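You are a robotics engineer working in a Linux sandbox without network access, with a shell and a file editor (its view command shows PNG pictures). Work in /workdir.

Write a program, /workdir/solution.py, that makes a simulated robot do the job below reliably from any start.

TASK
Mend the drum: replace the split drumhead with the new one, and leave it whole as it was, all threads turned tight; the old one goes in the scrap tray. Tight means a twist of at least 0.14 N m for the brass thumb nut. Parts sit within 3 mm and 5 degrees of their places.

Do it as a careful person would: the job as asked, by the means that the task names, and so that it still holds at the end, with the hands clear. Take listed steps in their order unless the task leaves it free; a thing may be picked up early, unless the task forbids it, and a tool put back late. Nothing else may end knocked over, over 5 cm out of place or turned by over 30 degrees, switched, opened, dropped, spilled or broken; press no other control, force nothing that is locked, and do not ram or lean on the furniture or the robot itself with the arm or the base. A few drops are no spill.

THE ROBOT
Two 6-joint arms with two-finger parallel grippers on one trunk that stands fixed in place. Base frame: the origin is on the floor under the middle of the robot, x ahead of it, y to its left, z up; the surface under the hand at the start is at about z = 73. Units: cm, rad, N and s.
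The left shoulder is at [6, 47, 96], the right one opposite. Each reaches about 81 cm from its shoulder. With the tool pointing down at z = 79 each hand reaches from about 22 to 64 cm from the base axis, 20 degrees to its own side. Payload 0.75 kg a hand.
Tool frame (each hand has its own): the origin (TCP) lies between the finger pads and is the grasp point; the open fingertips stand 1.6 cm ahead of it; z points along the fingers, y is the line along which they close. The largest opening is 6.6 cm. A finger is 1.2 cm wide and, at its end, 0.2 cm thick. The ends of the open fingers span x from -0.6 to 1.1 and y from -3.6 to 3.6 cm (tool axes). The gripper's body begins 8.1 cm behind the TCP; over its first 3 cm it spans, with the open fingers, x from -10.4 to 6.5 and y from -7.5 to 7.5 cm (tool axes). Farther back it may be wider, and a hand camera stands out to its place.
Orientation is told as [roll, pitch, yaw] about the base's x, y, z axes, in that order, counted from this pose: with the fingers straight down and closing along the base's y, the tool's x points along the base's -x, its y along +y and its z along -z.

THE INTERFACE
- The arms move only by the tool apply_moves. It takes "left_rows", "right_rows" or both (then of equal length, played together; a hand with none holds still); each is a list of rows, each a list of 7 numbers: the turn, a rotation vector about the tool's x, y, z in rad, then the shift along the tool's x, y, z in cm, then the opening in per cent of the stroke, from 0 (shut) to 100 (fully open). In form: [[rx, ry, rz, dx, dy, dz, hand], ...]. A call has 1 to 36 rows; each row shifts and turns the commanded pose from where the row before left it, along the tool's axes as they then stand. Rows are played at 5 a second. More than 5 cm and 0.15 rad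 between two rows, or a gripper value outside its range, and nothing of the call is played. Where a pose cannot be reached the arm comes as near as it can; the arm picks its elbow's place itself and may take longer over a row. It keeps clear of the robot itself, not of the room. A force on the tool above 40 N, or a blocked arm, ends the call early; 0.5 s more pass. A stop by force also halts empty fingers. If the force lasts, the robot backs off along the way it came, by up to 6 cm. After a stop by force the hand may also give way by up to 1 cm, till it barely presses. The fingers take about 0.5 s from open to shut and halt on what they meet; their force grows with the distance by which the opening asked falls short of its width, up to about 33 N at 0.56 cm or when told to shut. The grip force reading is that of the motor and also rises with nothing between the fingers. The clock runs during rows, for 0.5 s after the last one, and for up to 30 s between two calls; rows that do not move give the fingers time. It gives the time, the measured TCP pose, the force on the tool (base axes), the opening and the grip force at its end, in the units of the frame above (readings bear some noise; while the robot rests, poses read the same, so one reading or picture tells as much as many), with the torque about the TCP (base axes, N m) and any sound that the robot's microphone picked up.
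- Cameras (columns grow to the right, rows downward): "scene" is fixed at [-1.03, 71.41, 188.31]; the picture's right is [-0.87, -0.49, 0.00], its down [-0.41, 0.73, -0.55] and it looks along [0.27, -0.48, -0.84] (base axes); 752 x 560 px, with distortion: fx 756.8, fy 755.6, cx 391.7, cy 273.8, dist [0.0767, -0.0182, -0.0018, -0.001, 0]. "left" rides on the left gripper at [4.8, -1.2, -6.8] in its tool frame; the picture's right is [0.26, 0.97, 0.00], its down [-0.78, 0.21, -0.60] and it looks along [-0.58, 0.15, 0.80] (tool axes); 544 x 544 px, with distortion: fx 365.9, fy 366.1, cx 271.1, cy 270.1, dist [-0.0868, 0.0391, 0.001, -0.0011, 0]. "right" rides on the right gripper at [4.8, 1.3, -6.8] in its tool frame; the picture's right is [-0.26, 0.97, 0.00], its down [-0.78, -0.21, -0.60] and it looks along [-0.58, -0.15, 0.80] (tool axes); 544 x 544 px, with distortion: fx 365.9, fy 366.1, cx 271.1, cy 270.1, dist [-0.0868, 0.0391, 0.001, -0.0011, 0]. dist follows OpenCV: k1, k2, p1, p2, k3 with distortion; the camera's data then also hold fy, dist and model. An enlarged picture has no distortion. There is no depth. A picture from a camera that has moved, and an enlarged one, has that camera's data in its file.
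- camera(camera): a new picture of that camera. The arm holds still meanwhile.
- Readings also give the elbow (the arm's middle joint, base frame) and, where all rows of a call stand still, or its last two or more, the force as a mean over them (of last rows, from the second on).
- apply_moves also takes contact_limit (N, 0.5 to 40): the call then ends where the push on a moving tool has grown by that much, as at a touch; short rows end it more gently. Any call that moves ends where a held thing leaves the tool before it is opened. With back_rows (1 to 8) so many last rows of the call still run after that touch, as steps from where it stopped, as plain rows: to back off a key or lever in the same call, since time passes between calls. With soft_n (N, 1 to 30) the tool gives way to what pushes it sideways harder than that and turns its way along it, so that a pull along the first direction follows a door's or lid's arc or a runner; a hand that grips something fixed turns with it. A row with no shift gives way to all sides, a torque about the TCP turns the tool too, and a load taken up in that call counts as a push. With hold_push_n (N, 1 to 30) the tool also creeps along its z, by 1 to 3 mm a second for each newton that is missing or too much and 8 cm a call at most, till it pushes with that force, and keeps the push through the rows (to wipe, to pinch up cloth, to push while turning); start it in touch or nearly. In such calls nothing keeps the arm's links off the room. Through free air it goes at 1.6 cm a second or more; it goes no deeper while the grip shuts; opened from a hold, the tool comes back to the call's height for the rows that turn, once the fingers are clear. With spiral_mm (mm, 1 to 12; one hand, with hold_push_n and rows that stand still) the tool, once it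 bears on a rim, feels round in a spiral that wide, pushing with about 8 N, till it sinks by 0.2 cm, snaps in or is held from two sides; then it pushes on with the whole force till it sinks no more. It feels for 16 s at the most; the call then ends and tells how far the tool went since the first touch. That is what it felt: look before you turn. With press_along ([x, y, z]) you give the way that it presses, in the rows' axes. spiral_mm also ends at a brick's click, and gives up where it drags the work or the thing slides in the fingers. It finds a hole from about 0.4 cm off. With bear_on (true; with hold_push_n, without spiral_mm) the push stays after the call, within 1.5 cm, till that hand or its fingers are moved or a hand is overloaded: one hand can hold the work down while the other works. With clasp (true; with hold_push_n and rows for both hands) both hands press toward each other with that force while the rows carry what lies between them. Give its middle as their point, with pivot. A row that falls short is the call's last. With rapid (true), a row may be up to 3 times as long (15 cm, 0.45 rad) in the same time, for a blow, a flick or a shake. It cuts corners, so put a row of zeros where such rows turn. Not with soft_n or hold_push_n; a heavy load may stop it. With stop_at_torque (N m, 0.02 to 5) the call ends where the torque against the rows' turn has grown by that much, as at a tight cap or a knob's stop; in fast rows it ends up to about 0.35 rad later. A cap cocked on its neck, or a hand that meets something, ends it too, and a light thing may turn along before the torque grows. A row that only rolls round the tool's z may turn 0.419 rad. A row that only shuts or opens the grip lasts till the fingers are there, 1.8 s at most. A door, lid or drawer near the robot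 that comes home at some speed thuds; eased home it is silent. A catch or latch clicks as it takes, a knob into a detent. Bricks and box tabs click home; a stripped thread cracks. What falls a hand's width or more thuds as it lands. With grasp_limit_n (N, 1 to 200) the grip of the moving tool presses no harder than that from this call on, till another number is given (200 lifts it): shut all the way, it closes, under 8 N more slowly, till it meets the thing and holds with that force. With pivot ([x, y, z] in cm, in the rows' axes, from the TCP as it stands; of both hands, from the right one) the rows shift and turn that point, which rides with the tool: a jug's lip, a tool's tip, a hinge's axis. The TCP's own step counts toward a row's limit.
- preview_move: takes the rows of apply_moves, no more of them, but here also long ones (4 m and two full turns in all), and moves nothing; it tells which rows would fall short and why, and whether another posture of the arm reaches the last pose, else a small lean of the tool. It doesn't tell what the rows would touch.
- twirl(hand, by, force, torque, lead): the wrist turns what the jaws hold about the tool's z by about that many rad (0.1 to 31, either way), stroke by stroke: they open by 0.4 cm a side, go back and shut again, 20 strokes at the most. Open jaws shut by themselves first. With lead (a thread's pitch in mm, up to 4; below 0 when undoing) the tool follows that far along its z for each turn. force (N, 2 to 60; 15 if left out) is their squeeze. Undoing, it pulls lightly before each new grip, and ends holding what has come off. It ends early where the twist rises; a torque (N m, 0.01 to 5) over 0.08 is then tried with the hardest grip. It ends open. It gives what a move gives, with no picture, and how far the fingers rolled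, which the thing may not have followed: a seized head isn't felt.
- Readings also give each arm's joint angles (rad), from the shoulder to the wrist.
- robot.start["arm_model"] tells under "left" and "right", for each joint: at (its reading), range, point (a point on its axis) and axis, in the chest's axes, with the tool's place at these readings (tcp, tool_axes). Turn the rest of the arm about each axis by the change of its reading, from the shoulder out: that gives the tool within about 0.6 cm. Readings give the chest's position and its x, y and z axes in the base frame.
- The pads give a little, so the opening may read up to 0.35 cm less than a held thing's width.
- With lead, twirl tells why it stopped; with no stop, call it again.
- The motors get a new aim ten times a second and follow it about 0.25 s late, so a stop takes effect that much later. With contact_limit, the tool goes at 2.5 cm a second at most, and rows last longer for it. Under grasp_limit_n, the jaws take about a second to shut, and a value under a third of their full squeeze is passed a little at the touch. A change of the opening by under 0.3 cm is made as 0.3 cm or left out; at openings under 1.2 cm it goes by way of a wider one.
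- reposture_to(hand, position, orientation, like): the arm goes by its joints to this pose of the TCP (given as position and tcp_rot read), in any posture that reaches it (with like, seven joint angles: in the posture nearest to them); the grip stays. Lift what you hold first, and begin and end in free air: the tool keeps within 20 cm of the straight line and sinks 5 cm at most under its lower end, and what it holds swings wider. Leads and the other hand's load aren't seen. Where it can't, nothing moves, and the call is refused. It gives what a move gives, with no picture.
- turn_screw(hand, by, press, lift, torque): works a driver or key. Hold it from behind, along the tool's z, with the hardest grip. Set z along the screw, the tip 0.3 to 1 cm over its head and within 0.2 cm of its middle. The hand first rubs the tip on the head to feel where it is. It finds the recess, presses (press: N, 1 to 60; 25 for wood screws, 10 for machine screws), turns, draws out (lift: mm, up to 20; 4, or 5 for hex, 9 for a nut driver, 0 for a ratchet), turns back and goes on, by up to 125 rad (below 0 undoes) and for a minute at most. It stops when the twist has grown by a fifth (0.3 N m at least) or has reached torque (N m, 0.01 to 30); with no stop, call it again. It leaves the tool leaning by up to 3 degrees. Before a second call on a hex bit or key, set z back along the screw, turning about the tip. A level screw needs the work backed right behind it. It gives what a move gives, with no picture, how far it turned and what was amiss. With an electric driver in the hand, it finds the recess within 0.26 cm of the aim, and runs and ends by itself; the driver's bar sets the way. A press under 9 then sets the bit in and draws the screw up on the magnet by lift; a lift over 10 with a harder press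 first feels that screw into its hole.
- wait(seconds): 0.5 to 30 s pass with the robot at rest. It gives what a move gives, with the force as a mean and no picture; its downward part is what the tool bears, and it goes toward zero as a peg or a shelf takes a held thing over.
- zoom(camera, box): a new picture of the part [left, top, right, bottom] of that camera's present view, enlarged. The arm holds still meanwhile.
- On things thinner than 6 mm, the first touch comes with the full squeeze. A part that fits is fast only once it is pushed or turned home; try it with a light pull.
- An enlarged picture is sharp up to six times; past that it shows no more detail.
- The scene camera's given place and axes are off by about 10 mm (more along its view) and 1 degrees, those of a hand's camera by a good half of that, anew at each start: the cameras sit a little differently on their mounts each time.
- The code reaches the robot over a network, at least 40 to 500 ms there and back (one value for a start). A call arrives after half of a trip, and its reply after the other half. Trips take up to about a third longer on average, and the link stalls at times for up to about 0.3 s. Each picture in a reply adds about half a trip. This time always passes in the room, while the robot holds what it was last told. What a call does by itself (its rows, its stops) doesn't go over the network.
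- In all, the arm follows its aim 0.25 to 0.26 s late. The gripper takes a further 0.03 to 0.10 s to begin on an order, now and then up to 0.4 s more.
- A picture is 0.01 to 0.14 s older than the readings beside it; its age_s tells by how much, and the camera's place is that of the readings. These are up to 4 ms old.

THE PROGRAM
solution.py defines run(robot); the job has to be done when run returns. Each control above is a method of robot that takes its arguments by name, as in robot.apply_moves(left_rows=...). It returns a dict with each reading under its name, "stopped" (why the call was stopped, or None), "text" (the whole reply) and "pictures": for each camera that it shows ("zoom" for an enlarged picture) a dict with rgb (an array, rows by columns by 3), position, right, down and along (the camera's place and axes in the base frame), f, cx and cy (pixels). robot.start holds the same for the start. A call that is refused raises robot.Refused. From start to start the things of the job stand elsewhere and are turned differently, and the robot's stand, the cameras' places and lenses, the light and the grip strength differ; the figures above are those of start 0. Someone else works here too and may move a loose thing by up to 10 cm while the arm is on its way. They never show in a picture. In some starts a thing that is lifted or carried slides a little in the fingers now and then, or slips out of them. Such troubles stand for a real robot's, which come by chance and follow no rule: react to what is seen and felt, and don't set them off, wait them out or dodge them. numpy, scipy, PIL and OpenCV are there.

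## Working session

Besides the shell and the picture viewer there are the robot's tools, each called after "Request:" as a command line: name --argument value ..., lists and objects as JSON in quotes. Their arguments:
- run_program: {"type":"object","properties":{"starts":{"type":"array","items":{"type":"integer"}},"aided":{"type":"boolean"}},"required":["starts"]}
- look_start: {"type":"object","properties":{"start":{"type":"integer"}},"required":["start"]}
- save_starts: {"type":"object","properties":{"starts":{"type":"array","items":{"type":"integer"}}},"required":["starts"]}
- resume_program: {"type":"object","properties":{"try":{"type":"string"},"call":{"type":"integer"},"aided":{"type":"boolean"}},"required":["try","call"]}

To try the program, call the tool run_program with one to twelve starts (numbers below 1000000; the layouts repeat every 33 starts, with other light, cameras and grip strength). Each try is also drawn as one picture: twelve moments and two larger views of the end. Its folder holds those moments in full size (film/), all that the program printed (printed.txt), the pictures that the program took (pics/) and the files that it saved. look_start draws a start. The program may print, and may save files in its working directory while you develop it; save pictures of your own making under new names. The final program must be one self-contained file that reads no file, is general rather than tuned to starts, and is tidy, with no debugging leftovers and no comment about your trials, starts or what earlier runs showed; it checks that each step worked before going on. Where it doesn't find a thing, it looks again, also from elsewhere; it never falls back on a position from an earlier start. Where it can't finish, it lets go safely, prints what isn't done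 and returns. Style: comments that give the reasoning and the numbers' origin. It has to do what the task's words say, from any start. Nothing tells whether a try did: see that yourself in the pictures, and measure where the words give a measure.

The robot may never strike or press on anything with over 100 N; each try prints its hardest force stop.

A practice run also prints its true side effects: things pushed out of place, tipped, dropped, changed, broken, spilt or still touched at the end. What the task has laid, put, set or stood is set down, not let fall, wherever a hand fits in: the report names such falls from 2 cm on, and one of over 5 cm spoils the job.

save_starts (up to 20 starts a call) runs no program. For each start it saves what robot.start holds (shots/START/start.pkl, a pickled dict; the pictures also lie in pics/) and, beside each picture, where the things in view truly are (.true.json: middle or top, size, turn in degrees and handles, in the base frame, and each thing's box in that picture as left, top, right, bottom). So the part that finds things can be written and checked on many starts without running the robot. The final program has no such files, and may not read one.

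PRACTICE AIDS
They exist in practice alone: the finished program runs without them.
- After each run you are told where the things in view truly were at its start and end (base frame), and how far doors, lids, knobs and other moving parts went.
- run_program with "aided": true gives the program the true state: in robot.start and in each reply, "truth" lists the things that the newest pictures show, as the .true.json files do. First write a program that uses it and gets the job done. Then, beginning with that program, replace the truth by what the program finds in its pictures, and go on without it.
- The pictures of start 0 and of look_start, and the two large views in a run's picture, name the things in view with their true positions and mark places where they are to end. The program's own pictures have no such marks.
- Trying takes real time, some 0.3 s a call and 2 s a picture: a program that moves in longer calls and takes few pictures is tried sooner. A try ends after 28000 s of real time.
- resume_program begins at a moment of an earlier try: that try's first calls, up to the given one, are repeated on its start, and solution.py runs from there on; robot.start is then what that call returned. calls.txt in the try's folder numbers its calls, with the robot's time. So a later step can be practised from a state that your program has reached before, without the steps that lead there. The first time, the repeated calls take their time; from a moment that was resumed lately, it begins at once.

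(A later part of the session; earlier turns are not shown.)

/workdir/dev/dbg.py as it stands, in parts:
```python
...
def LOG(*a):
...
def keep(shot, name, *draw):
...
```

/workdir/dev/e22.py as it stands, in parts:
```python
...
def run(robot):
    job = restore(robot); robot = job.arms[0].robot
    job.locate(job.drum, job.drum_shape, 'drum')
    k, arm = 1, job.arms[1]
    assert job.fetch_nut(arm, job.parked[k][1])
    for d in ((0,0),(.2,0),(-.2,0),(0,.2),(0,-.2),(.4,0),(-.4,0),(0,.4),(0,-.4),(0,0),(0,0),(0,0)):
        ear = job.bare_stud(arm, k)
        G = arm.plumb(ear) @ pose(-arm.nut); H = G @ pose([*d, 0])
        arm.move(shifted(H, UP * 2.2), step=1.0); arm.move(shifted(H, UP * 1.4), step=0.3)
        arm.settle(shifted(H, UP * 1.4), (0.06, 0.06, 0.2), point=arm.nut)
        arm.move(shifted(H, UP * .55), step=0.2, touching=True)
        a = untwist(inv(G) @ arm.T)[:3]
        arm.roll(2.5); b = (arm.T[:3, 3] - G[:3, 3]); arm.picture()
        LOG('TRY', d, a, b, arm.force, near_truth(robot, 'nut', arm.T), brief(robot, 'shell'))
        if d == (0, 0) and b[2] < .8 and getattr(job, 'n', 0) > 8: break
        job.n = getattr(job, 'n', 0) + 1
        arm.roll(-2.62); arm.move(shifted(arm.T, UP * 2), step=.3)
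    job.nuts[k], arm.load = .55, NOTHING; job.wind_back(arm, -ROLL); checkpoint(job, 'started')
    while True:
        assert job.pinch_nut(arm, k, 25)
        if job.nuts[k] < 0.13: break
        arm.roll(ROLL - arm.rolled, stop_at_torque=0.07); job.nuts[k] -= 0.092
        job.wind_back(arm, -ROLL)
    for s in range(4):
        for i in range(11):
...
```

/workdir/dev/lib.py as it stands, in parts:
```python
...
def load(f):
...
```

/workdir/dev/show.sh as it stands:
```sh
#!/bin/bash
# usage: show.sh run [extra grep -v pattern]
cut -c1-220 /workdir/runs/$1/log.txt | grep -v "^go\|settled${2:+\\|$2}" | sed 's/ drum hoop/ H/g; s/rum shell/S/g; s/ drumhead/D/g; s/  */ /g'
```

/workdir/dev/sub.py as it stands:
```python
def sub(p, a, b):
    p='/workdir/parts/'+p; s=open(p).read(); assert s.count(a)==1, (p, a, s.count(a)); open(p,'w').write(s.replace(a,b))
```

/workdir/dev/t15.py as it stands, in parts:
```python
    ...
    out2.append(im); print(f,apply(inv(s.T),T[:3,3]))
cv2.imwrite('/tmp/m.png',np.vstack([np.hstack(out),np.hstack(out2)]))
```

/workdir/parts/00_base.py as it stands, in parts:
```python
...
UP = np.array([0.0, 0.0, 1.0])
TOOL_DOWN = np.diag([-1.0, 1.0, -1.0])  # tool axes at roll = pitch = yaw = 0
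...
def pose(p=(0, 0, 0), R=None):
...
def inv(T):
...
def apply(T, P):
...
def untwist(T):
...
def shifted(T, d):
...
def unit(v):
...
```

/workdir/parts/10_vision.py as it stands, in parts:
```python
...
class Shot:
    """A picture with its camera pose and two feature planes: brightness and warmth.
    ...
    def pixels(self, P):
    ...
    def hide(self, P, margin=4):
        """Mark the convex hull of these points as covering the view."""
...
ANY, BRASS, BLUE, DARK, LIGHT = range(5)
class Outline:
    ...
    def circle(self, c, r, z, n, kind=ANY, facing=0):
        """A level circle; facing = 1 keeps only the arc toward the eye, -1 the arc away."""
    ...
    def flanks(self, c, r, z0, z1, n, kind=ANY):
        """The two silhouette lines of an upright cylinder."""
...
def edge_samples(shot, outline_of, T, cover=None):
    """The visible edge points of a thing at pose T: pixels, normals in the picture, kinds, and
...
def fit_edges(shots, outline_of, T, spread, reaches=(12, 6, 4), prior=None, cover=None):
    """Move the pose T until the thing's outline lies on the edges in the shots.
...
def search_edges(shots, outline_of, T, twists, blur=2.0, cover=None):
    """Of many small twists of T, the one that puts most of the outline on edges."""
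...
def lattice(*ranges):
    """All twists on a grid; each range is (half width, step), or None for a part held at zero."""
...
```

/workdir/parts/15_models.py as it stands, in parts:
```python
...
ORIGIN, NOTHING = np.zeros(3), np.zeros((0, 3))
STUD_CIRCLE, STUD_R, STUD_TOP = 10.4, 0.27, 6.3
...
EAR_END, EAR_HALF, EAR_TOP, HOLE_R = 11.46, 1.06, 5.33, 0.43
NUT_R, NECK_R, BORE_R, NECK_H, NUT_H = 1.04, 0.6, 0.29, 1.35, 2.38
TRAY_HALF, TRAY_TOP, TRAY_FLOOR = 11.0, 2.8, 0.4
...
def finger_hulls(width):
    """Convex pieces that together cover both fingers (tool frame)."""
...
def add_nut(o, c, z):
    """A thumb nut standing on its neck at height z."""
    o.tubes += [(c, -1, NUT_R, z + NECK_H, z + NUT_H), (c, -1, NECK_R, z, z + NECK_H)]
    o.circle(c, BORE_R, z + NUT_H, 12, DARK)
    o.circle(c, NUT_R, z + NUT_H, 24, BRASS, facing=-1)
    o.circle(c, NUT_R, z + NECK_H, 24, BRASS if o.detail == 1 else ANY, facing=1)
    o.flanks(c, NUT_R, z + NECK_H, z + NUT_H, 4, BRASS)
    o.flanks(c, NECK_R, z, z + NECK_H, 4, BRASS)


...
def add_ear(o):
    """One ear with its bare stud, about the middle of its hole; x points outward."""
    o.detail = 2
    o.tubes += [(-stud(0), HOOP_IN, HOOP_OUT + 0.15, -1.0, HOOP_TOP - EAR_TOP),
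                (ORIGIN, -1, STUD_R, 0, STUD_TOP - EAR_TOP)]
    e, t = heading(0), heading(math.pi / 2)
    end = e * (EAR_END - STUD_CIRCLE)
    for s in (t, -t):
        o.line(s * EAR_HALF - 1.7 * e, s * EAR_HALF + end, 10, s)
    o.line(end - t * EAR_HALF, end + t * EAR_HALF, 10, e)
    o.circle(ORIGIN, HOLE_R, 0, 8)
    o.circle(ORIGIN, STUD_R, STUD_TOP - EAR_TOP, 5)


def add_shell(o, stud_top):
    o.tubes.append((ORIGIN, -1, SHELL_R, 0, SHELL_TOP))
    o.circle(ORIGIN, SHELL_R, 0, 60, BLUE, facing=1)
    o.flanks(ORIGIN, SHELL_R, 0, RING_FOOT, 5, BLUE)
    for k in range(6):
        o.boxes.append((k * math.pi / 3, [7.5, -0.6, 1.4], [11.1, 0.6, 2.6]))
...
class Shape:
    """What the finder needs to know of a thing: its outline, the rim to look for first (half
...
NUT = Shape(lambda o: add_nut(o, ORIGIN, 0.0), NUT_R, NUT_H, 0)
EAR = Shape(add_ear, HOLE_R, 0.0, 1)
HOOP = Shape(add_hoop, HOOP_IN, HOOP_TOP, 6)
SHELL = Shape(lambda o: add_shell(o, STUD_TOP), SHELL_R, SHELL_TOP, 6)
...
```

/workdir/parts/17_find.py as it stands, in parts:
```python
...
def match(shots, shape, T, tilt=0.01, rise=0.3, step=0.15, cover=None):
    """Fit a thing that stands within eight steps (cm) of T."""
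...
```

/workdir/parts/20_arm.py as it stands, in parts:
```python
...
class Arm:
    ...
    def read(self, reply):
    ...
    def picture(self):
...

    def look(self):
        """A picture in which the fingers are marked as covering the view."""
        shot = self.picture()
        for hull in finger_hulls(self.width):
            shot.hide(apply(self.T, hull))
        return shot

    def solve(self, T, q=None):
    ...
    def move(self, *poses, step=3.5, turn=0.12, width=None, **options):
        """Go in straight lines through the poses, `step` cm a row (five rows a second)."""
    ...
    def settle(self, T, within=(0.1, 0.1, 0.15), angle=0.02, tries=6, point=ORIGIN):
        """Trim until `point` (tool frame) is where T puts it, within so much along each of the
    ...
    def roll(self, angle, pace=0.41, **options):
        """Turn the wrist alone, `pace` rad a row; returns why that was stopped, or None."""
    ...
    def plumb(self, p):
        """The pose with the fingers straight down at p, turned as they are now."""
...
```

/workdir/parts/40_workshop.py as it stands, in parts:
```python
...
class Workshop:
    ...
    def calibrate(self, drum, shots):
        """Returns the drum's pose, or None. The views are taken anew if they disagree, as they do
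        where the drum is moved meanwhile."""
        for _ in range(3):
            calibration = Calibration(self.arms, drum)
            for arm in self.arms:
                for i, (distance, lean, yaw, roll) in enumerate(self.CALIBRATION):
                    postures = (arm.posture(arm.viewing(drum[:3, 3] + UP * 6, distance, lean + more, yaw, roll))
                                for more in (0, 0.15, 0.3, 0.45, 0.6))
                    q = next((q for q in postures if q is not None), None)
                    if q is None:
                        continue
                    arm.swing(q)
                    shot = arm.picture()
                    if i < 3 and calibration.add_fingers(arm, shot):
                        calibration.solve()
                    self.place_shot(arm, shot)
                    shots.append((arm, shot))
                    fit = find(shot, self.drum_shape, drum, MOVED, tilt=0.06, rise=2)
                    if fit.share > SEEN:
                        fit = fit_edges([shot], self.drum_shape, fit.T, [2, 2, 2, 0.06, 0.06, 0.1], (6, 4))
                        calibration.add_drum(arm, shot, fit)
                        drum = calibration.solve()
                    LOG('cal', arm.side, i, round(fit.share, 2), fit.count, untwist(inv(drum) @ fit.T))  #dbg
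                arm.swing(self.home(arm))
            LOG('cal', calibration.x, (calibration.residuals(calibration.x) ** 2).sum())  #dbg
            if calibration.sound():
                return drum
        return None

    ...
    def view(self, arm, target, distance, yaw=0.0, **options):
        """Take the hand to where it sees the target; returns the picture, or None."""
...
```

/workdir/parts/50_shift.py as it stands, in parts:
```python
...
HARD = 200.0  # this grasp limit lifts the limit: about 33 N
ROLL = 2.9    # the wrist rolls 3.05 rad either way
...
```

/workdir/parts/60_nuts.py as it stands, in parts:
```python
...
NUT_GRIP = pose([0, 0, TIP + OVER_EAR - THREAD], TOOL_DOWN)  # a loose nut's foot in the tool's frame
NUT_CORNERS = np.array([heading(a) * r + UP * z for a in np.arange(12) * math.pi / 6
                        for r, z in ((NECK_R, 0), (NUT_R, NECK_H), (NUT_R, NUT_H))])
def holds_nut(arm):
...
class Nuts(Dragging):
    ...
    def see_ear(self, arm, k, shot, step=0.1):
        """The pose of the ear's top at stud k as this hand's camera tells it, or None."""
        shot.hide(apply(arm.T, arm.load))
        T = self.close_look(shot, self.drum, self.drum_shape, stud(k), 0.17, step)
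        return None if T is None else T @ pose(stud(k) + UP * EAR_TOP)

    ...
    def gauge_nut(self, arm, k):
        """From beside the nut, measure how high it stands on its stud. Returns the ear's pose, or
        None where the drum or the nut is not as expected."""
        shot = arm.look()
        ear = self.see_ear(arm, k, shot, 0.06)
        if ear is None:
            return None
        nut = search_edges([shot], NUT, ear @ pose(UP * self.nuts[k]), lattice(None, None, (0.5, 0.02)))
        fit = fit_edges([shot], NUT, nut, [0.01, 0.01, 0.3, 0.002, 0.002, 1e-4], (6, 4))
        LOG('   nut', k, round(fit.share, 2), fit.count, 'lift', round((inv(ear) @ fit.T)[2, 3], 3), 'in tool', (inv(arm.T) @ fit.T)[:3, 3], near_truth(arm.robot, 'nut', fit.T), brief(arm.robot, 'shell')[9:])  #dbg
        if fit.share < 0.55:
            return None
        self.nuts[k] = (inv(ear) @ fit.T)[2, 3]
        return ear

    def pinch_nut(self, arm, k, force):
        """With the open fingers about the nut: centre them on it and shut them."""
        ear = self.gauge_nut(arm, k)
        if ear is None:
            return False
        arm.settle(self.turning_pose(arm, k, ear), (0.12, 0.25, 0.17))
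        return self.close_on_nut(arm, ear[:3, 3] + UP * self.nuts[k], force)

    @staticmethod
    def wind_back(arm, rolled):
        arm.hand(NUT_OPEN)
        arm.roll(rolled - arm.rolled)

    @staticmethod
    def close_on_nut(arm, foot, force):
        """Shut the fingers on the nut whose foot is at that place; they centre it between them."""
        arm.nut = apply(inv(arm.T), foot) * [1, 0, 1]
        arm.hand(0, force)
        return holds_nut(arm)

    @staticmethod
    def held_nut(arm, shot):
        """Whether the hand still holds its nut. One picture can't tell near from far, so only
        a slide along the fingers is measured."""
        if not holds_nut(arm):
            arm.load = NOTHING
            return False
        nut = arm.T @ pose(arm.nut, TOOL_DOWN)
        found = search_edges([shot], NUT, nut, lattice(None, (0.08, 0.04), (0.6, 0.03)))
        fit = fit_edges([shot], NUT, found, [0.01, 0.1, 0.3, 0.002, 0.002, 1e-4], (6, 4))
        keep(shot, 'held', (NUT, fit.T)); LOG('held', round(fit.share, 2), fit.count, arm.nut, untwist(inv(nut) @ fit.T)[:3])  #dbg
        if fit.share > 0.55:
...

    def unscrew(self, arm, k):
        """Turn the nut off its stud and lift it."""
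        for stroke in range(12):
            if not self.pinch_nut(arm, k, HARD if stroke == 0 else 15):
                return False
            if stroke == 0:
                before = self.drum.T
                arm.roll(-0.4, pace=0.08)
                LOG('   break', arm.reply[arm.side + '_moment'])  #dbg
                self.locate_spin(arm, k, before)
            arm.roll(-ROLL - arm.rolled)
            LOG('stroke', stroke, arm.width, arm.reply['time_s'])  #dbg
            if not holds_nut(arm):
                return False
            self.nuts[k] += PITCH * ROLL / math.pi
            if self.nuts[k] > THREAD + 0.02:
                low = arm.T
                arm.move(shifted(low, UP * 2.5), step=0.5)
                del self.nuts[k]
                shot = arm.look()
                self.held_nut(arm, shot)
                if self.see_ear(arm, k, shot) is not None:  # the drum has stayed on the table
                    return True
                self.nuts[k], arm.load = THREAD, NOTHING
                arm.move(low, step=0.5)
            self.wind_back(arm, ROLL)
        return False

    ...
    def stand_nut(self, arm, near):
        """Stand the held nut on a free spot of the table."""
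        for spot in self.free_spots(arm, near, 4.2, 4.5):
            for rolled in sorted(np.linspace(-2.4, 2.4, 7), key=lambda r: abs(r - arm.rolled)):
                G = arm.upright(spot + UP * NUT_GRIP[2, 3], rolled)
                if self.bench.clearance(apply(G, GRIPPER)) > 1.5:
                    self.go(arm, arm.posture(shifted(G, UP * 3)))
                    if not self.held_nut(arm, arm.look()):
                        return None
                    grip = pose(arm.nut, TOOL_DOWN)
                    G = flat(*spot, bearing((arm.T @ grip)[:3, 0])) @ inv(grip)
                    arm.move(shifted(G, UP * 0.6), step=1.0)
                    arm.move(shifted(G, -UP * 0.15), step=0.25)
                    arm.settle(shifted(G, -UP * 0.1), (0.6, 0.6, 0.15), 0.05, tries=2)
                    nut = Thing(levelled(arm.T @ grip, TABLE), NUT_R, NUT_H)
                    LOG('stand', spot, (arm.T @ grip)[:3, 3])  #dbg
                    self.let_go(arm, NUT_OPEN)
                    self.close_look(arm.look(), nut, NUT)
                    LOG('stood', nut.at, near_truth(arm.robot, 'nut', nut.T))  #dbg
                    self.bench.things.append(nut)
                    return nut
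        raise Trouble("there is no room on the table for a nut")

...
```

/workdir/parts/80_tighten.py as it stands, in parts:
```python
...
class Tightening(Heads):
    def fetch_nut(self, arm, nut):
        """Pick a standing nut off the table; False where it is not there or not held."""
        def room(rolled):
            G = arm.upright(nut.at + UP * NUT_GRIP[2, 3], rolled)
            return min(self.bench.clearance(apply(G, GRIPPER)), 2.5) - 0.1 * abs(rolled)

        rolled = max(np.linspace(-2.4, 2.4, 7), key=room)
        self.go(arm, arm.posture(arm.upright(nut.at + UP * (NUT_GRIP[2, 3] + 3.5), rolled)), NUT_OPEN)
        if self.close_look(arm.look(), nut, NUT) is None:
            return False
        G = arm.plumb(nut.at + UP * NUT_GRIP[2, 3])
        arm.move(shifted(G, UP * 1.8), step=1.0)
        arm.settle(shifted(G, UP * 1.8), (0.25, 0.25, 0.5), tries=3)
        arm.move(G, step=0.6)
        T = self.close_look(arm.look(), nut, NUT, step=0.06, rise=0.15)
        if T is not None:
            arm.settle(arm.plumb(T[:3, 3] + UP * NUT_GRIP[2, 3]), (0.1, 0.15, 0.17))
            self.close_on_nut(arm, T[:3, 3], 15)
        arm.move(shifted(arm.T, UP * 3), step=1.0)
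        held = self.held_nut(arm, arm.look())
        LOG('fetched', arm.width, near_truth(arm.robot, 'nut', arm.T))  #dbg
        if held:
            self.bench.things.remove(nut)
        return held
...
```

```bash
cd /workdir && cat > /tmp/ed.py <<'E'
exec(open('/workdir/dev/sub.py').read())
sub('15_models.py',"NUT_R, NECK_R, BORE_R, NECK_H, NUT_H = 1.04, 0.6, 0.29, 1.35, 2.38","NUT_R, FACE_R, NECK_R, BORE_R = 1.05, 0.97, 0.6, 0.31\nNECK_H, KNURL_TOP, NUT_H = 1.35, 2.3, 2.47")
sub('15_models.py','''    o.tubes += [(c, -1, NUT_R, z + NECK_H, z + NUT_H), (c, -1, NECK_R, z, z + NECK_H)]
    o.circle(c, BORE_R, z + NUT_H, 12, DARK)
    o.circle(c, NUT_R, z + NUT_H, 24, BRASS, facing=-1)
    o.circle(c, NUT_R, z + NECK_H, 24, BRASS if o.detail == 1 else ANY, facing=1)
    o.flanks(c, NUT_R, z + NECK_H, z + NUT_H, 4, BRASS)
''','''    o.tubes += [(c, -1, NUT_R, z + NECK_H, z + KNURL_TOP), (c, -1, NECK_R, z, z + NECK_H)]
    if o.detail == 1:
        o.circle(c, BORE_R, z + NUT_H, 12, DARK)
        o.circle(c, NUT_R, z + (KNURL_TOP + NUT_H) / 2, 24, BRASS, facing=-1)
    else:  # from close by, glints and mirrored things change the colours
        o.circle(c, BORE_R, z + NUT_H, 12)
        o.circle(c, FACE_R, z + NUT_H, 24)
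    o.circle(c, NUT_R, z + NECK_H, 24, BRASS if o.detail == 1 else ANY, facing=1)
    o.flanks(c, NUT_R, z + NECK_H, z + KNURL_TOP, 4, BRASS)
''')
E
python3 /tmp/ed.py; cat > dev/t17.py <<'E'
exec(open('/workdir/dev/lib.py').read())
out=[]
for d,T,l in pickle.load(open('/tmp/nuts.pkl','rb')):
    s=Shot.__new__(Shot); s.__dict__.update(d)
    n=search_edges([s],NUT,T@pose(UP*l),lattice(None,None,(.5,.02)))
    a=fit_edges([s],NUT,n,[.01,.01,.3,.002,.002,1e-4],(6,4))
    b=fit_edges([s],NUT,a.T,[.5,.5,.5,.002,.002,1e-4],(6,4,4))
    ray=unit(apply(a.T,UP*2)-s.T[:3,3]); d=b.T[:3,3]-a.T[:3,3]
    out.append(((inv(T)@a.T)[2,3]-l,d@ray,a.share,b.share))
out=np.array(out); print(out.mean(0),out.std(0),out.min(0))
for f in ('036_start11/k003_close','036_start11/k004_held','036_start11/k005_held','034_start11/k003_close','034_start11/k004_held','034_start11/k005_held','034_start11/k022_close','034_start11/k023_held','034_start11/k024_held'):
    s,(T,)=load(f'runs/{f}.pkl'); s.hidden[:]=0
    n=search_edges([s],NUT,T,lattice((.5,.04),(.2,.04),(.5,.04)))
    b=fit_edges([s],NUT,n,[.5,.5,.5,.002,.002,1e-4],(6,4,4))
    print(f,round(b.share,2),b.count,untwist(inv(T)@b.T)[:3],apply(inv(s.T),b.T[:3,3]))
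E
python3 dev/t17.py
```

```text
[-0.009 -0.092  0.884  0.937] [0.023 0.05  0.061 0.024] [-0.056 -0.186  0.75   0.861]
036_start11/k003_close 0.89 107 [-0.019 -0.043 -0.079] [-0.053 -1.643  8.611]
036_start11/k004_held 0.94 108 [ 0.154 -0.03  -0.233] [-0.038 -1.994  8.95 ]
036_start11/k005_held 0.92 108 [ 0.16  -0.033 -0.345] [-0.034 -1.99   8.949]
034_start11/k003_close 0.94 108 [-0.016 -0.013 -0.034] [-0.02  -1.902  8.646]
034_start11/k004_held 0.89 108 [ 0.083 -0.008 -0.131] [-0.041 -1.907  8.784]
034_start11/k005_held 0.87 108 [ 0.101 -0.012 -0.235] [-0.043 -1.906  8.817]
034_start11/k022_close 0.85 108 [-0.046 -0.055  0.113] [ 0.551 -2.262  8.812]
034_start11/k023_held 0.87 108 [ 0.016  0.007 -0.011] [ 0.475 -2.247  8.867]
034_start11/k024_held 0.87 108 [ 0.006  0.003 -0.001] [ 0.473 -2.243  8.846]
```

```bash
cd /workdir && cat > /tmp/ed.py <<'E'
exec(open('/workdir/dev/sub.py').read())
sub('15_models.py',"1.05, 0.97, 0.6","1.05, 0.98, 0.6")
s=open('/workdir/parts/60_nuts.py').read()
a=s.index("    @staticmethod\n    def held_nut("); b=s.index("    def unscrew(")
s=s[:a]+'''    @staticmethod
    def held_nut(arm, shot):
        """Whether the hand still holds its nut, and where. The shot must not have the fingers masked."""
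        if not holds_nut(arm):
            arm.load = NOTHING
            return False
        nut = arm.T @ pose(arm.nut, TOOL_DOWN)
        found = search_edges([shot], NUT, nut, lattice((0.5, 0.04), (0.12, 0.04), (0.6, 0.04)))
        fit = fit_edges([shot], NUT, found, [0.5, 0.5, 0.5, 0.002, 0.002, 1e-4], (6, 4, 4))
        keep(shot, 'held', (NUT, fit.T)); LOG('held', round(fit.share, 2), fit.count, arm.nut, '->', apply(inv(arm.T), fit.T[:3, 3]))  #dbg
        if fit.share > 0.7:
            arm.nut = apply(inv(arm.T), fit.T[:3, 3])
        arm.load = apply(pose(arm.nut, TOOL_DOWN), NUT_CORNERS)
        return True

'''+s[b:]
s=s.replace("self.held_nut(arm, arm.look())","self.held_nut(arm, arm.picture())")
s=s.replace('''                shot = arm.look()
                self.held_nut(arm, shot)
                if self.see_ear(arm, k, shot) is not None:''','''                shot = arm.picture()
                self.held_nut(arm, shot)
                if self.see_ear(arm, k, arm.masked(shot)) is not None:''').replace("        shot.hide(apply(arm.T, arm.load))\n","")
open('/workdir/parts/60_nuts.py','w').write(s)
sub('20_arm.py','''    def look(self):
        """A picture in which the fingers are marked as covering the view."""
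        shot = self.picture()
        for hull in finger_hulls(self.width):
''','''    def look(self):
        return self.masked(self.picture())

    def masked(self, shot):
        """The shot with the fingers and what they hold marked as covering the view."""
        for hull in (*finger_hulls(self.width), self.load):
''')
sub('80_tighten.py',"self.held_nut(arm, arm.look())","self.held_nut(arm, arm.picture())")
sub('80_tighten.py','''        shot = arm.look()
        if not self.held_nut(arm, shot):
            return None
        shot.hide(apply(arm.T, arm.load))
        fit = match([shot], EAR''','''        shot = arm.picture()
        if not self.held_nut(arm, shot):
            return None
        fit = match([arm.masked(shot)], EAR''')
sub('80_tighten.py',"self.close_on_nut(arm, T[:3, 3], 15)","self.close_on_nut(arm, T[:3, 3], HARD)")
sub('80_tighten.py',"arm.settle(arm.plumb(T[:3, 3] + UP * NUT_GRIP[2, 3]), (0.1, 0.15, 0.17))","arm.settle(arm.plumb(T[:3, 3] + UP * NUT_GRIP[2, 3]) @ pose([-0.12, 0, 0]), (0.08, 0.15, 0.17))")
s=open('/workdir/dev/e22.py').read()
s=s.replace("arm.move(shifted(H, UP * 1.4), step=0.3)","arm.move(shifted(H, UP * 1.3), step=0.3)").replace("arm.settle(shifted(H, UP * 1.4), (0.06, 0.06, 0.2), point=arm.nut)","arm.settle(shifted(H, UP * 1.2), (0.08, 0.08, 0.15), point=arm.nut); a0 = untwist(inv(G) @ arm.T)[:3]")
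s=s.replace("shifted(H, UP * .55), step=0.2","shifted(H, UP * .6), step=0.15").replace("LOG('TRY', d, a,","LOG('TRY', d, a0, a,").replace("arm.roll(-2.62);","arm.roll(-ROLL - arm.rolled - .03);").replace("(.4,0),(-.4,0),(0,.4),(0,-.4)","(.3,0),(-.3,0),(0,.3),(0,-.3)")
open('/workdir/dev/e22.py','w').write(s)
E
python3 /tmp/ed.py; python3 dev/build.py dev/e22.py runs/020_start11/ck0408.pkl
```

```text
(no output)
```

Request:
resume_program --try "020_start11" --call 408 --aided true

```text
start 11: the program crashed; ended at 952 s after 78 calls; force stops 0; side effects: drum nut is still touched; picture: runs/037_start11/film.png
truly, at the start (base frame, cm): blue drum shell middle [47.5, -3.8, 76.2], turned -132.0 degrees; drum hoop middle [47.5, -3.8, 79.0], turned -132.0 degrees; new drumhead middle [47.0, -32.1, 77.5], turned -92.0 degrees; brass thumb nut middle [45.4, -14.0, 79.5], turned -132.0 degrees; brass thumb nut middle [55.3, -10.8, 79.5], turned -132.0 degrees; brass thumb nut middle [57.4, -0.6, 79.5], turned -132.0 degrees; brass thumb nut middle [49.6, 6.3, 79.5], turned -132.0 degrees; brass thumb nut middle [39.8, 3.1, 79.5], turned -132.0 degrees; brass thumb nut middle [37.6, -7.1, 79.5], turned -132.0 degrees; split drumhead middle [47.5, -3.8, 78.0], turned -132.0 degrees; drum scrap top [55.7, 29.8, 73.4], turned -92.0 degrees
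truly, at the end (base frame, cm): blue drum shell middle [38.3, 2.5, 76.2], turned 55.0 degrees; drum hoop middle [38.4, 2.5, 78.9], turned 55.0 degrees; new drumhead middle [47.0, -32.1, 77.5], turned -92.0 degrees; brass thumb nut middle [43.1, 14.6, 74.2], turned 7.0 degrees; brass thumb nut middle [28.8, 10.1, 74.2], turned 7.0 degrees; brass thumb nut middle [36.8, -7.7, 84.3], turned -134.0 degrees; brass thumb nut middle [29.9, 4.2, 74.2], turned -107.0 degrees; brass thumb nut middle [32.6, -10.0, 74.2], turned -96.0 degrees; split drumhead middle [38.4, 2.5, 78.0], turned 55.0 degrees; drum scrap top [55.7, 29.8, 73.4], turned -92.0 degrees; drum leaflet middle [79.4, -10.2, 86.3], turned -100.0 degrees; scrap tray middle [55.7, 29.8, 74.4], turned -92.0 degrees
  r = _umath_linalg.det(a, signature=signature)
Traceback (most recent call last):
  File "solution.py", line 2048, in run
    arm.move(shifted(H, UP * 2.2), step=1.0); arm.move(shifted(H, UP * 1.3), step=0.3)
    ~~~~~~~~^^^^^^^^^^^^^^^^^^^^^^^^^^^^^^^^
  File "solution.py", line 848, in move
    way = self.line(poses, step, turn)
  File "solution.py", line 807, in line
    x = untwist(inv(A) @ B)
  File "solution.py", line 44, in untwist
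    return np.r_[T[:3, 3], rotvec(T[:3, :3])]
                           ~~~~~~^^^^^^^^^^^
  File "solution.py", line 19, in rotvec
    return Rotation.from_matrix(R).as_rotvec()
           ~~~~~~~~~~~~~~~~~~~~^^^
  File "scipy/spatial/transform/_rotation.pyx", line 1159, in scipy.spatial.transform._rotation.Rotation.from_matrix
numpy.linalg.LinAlgError: SVD did not converge
```

```bash
cd /workdir && dev/show.sh 037_start11 '] close' | cut -c1-170 | tail -n +3
```

```text
fetched 2.07 [35.6, -14.7, 77.2] y73.0 t0
[5] held 0.86 108 [0.172 0.04 2.365] -> [0.144 0.029 2.414]
[6] ear 0.95 81 [-0.1 -0.074 -0.082 0. 0. 0.005]
TRY (0, 0) [ 0.022 0.002 -1.304] [-0.036 0.048 -0.72 ] [0.058 0.03 0.701] [0.2 1.7 7. ] [37.3, -7.7, 80.1] y101.0 t0 S [44.9, -0.6, 76.2] y13.0 t0
[7] held 0.89 107 [0.144 0.029 2.414] -> [ 0.103 -0.008 2.489]
[8] ear 0.96 72 [ 0.068 -0.027 -0.095 -0. 0. 0.005]
TRY (0.2, 0) [ 0.183 0.058 -1.134] [ 0.439 0.123 -0.939] [ 0.264 -0.063 0.864] [-3.3 -4.5 8.8] [37.5, -7.7, 80.4] y100.0 t16 S [45.2, -0.1, 76.2] y11.0 t0
[9] held 0.59 107 [ 0.103 -0.008 2.489] -> [0.483 0.059 2.07 ]
[10] ear 0.94 83 [-0.423 -0.66 -0.09 0. 0. -0.073]
TRY (-0.2, 0) [-0.214 -0.044 -1.072] [-0.104 0.237 -1.046] [ 0.191 -0.203 1.018] [-5.4 -6.5 9.4] [37.3, -7.1, 80.6] y99.0 t16 S [45.3, -0.4, 76.2] y9.0 t0
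[11] held 0.58 107 [ 0.103 -0.008 2.489] -> [0.46 0.056 2.082]
[12] ear 0.98 62 [ 0.337 0.279 -0.011 0. 0. -0.034]
TRY (0, 0.2) [-0.037 0.131 -1.25 ] [ 0.114 0.057 -0.958] [ 0.409 -0.121 0.927] [-4.7 -6.7 3.3] [37.5, -7.5, 80.6] y100.0 t16 S [45.0, -0.5, 76.2] y11.0 t0
[13] held 0.53 107 [ 0.103 -0.008 2.489] -> [0.473 0.061 2.057]
[14] ear 0.98 84 [-0.065 -0.073 -0.054 -0. 0. -0.039]
TRY (0, -0.2) [ 0.037 -0.211 -1.34 ] [ 0.139 -0.308 -0.957] [ 0.591 -0.18 0.969] [-0.5 -3.5 10.7] [37.7, -7.4, 80.6] y100.0 t16 S [44.9, -0.5, 76.2] y11.0 t0
[15] held 0.58 107 [ 0.103 -0.008 2.489] -> [0.464 0.062 2.06 ]
[16] ear 0.97 79 [ 0.022 0.002 -0.065 -0. 0. -0.039]
TRY (0.3, 0) [ 0.305 -0.039 -1.142] [ 0.32 0.038 -0.677] [0.252 0.079 0.638] [0.8 2.3 6.3] [37.3, -7.2, 80.2] y99.0 t6 S [45.2, -0.5, 76.2] y11.0 t0
[17] held 0.89 108 [ 0.103 -0.008 2.489] -> [-0.017 0.005 2.383]
[18] ear 0.24 84 [-1.131 -0.628 -0.05 0. 0. -0.162]
```

```bash
cd /workdir && cat > /tmp/ed.py <<'E'
exec(open('/workdir/dev/sub.py').read())
sub('15_models.py','''    o.circle(ORIGIN, HOLE_R, 0, 8)
    o.circle(ORIGIN, STUD_R, STUD_TOP - EAR_TOP, 5)
''','''    o.circle(ORIGIN, HOLE_R, 0, 8)


def add_stud_end(o):
    """The part of a stud that stands out of its ear; its end is chamfered."""
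    o.detail = 2
    o.circle(ORIGIN, STUD_R - 0.04, STUD_TOP - EAR_TOP, 10)
    o.flanks(ORIGIN, STUD_R, 0.1, STUD_TOP - EAR_TOP, 2)
''')
sub('15_models.py','''HOOP = Shape(''','''STUD_END = Shape(add_stud_end, STUD_R, 0.0, 0)
HOOP = Shape(''')
E
python3 /tmp/ed.py; cat > dev/t18.py <<'E'
exec(open('/workdir/dev/lib.py').read())
out=[]
for f in sys.argv[1:]:
    s,(T,*_)=load(f); 
    if '034' in f or '035' in f: s.hidden[:]=0
    n=search_edges([s],STUD_END,T,lattice((.16,.02),(.16,.02)),blur=.7)
    b=fit_edges([s],STUD_END,n,[.1,.1,.01,.002,.002,1e-4],(2,2)); print(f[5:],round(b.share,2),b.count,untwist(inv(T)@b.T)[:2])
    c=s.pixels(T[:3,3]).astype(int); x0,y0=c[0]-25,c[1]-22
    im=cv2.resize(s.rgb[y0:y0+50,x0:x0+50,::-1],None,fx=6,fy=6,interpolation=cv2.INTER_CUBIC)
    for u in edge_samples(s,STUD_END,b.T)[0]: cv2.circle(im,tuple(int(v) for v in (u-[x0,y0]+.5)*6),1,(0,255,0),-1)
    out.append(im)
while len(out)%4: out.append(out[0]*0)
cv2.imwrite('/tmp/m.png',np.vstack([np.hstack(out[i:i+4]) for i in range(0,len(out),4)]))
E
python3 dev/t18.py runs/034_start11/*_ear.pkl runs/037_start11/k0{06,08,10,12,14,16}_ear.pkl
```

```text
034_start11/k006_ear.pkl 0.79 28 [ 0.057 -0.111]
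034_start11/k025_ear.pkl 0.89 28 [-0.229  0.061]
037_start11/k006_ear.pkl 0.89 28 [ 0.002 -0.004]
037_start11/k008_ear.pkl 0.89 28 [ 0.015 -0.013]
037_start11/k010_ear.pkl 0.82 28 [-0.051 -0.078]
037_start11/k012_ear.pkl 0.96 28 [ 0.026 -0.018]
037_start11/k014_ear.pkl 0.79 28 [ 0.005 -0.071]
037_start11/k016_ear.pkl 0.89 28 [ 0.033 -0.023]
```

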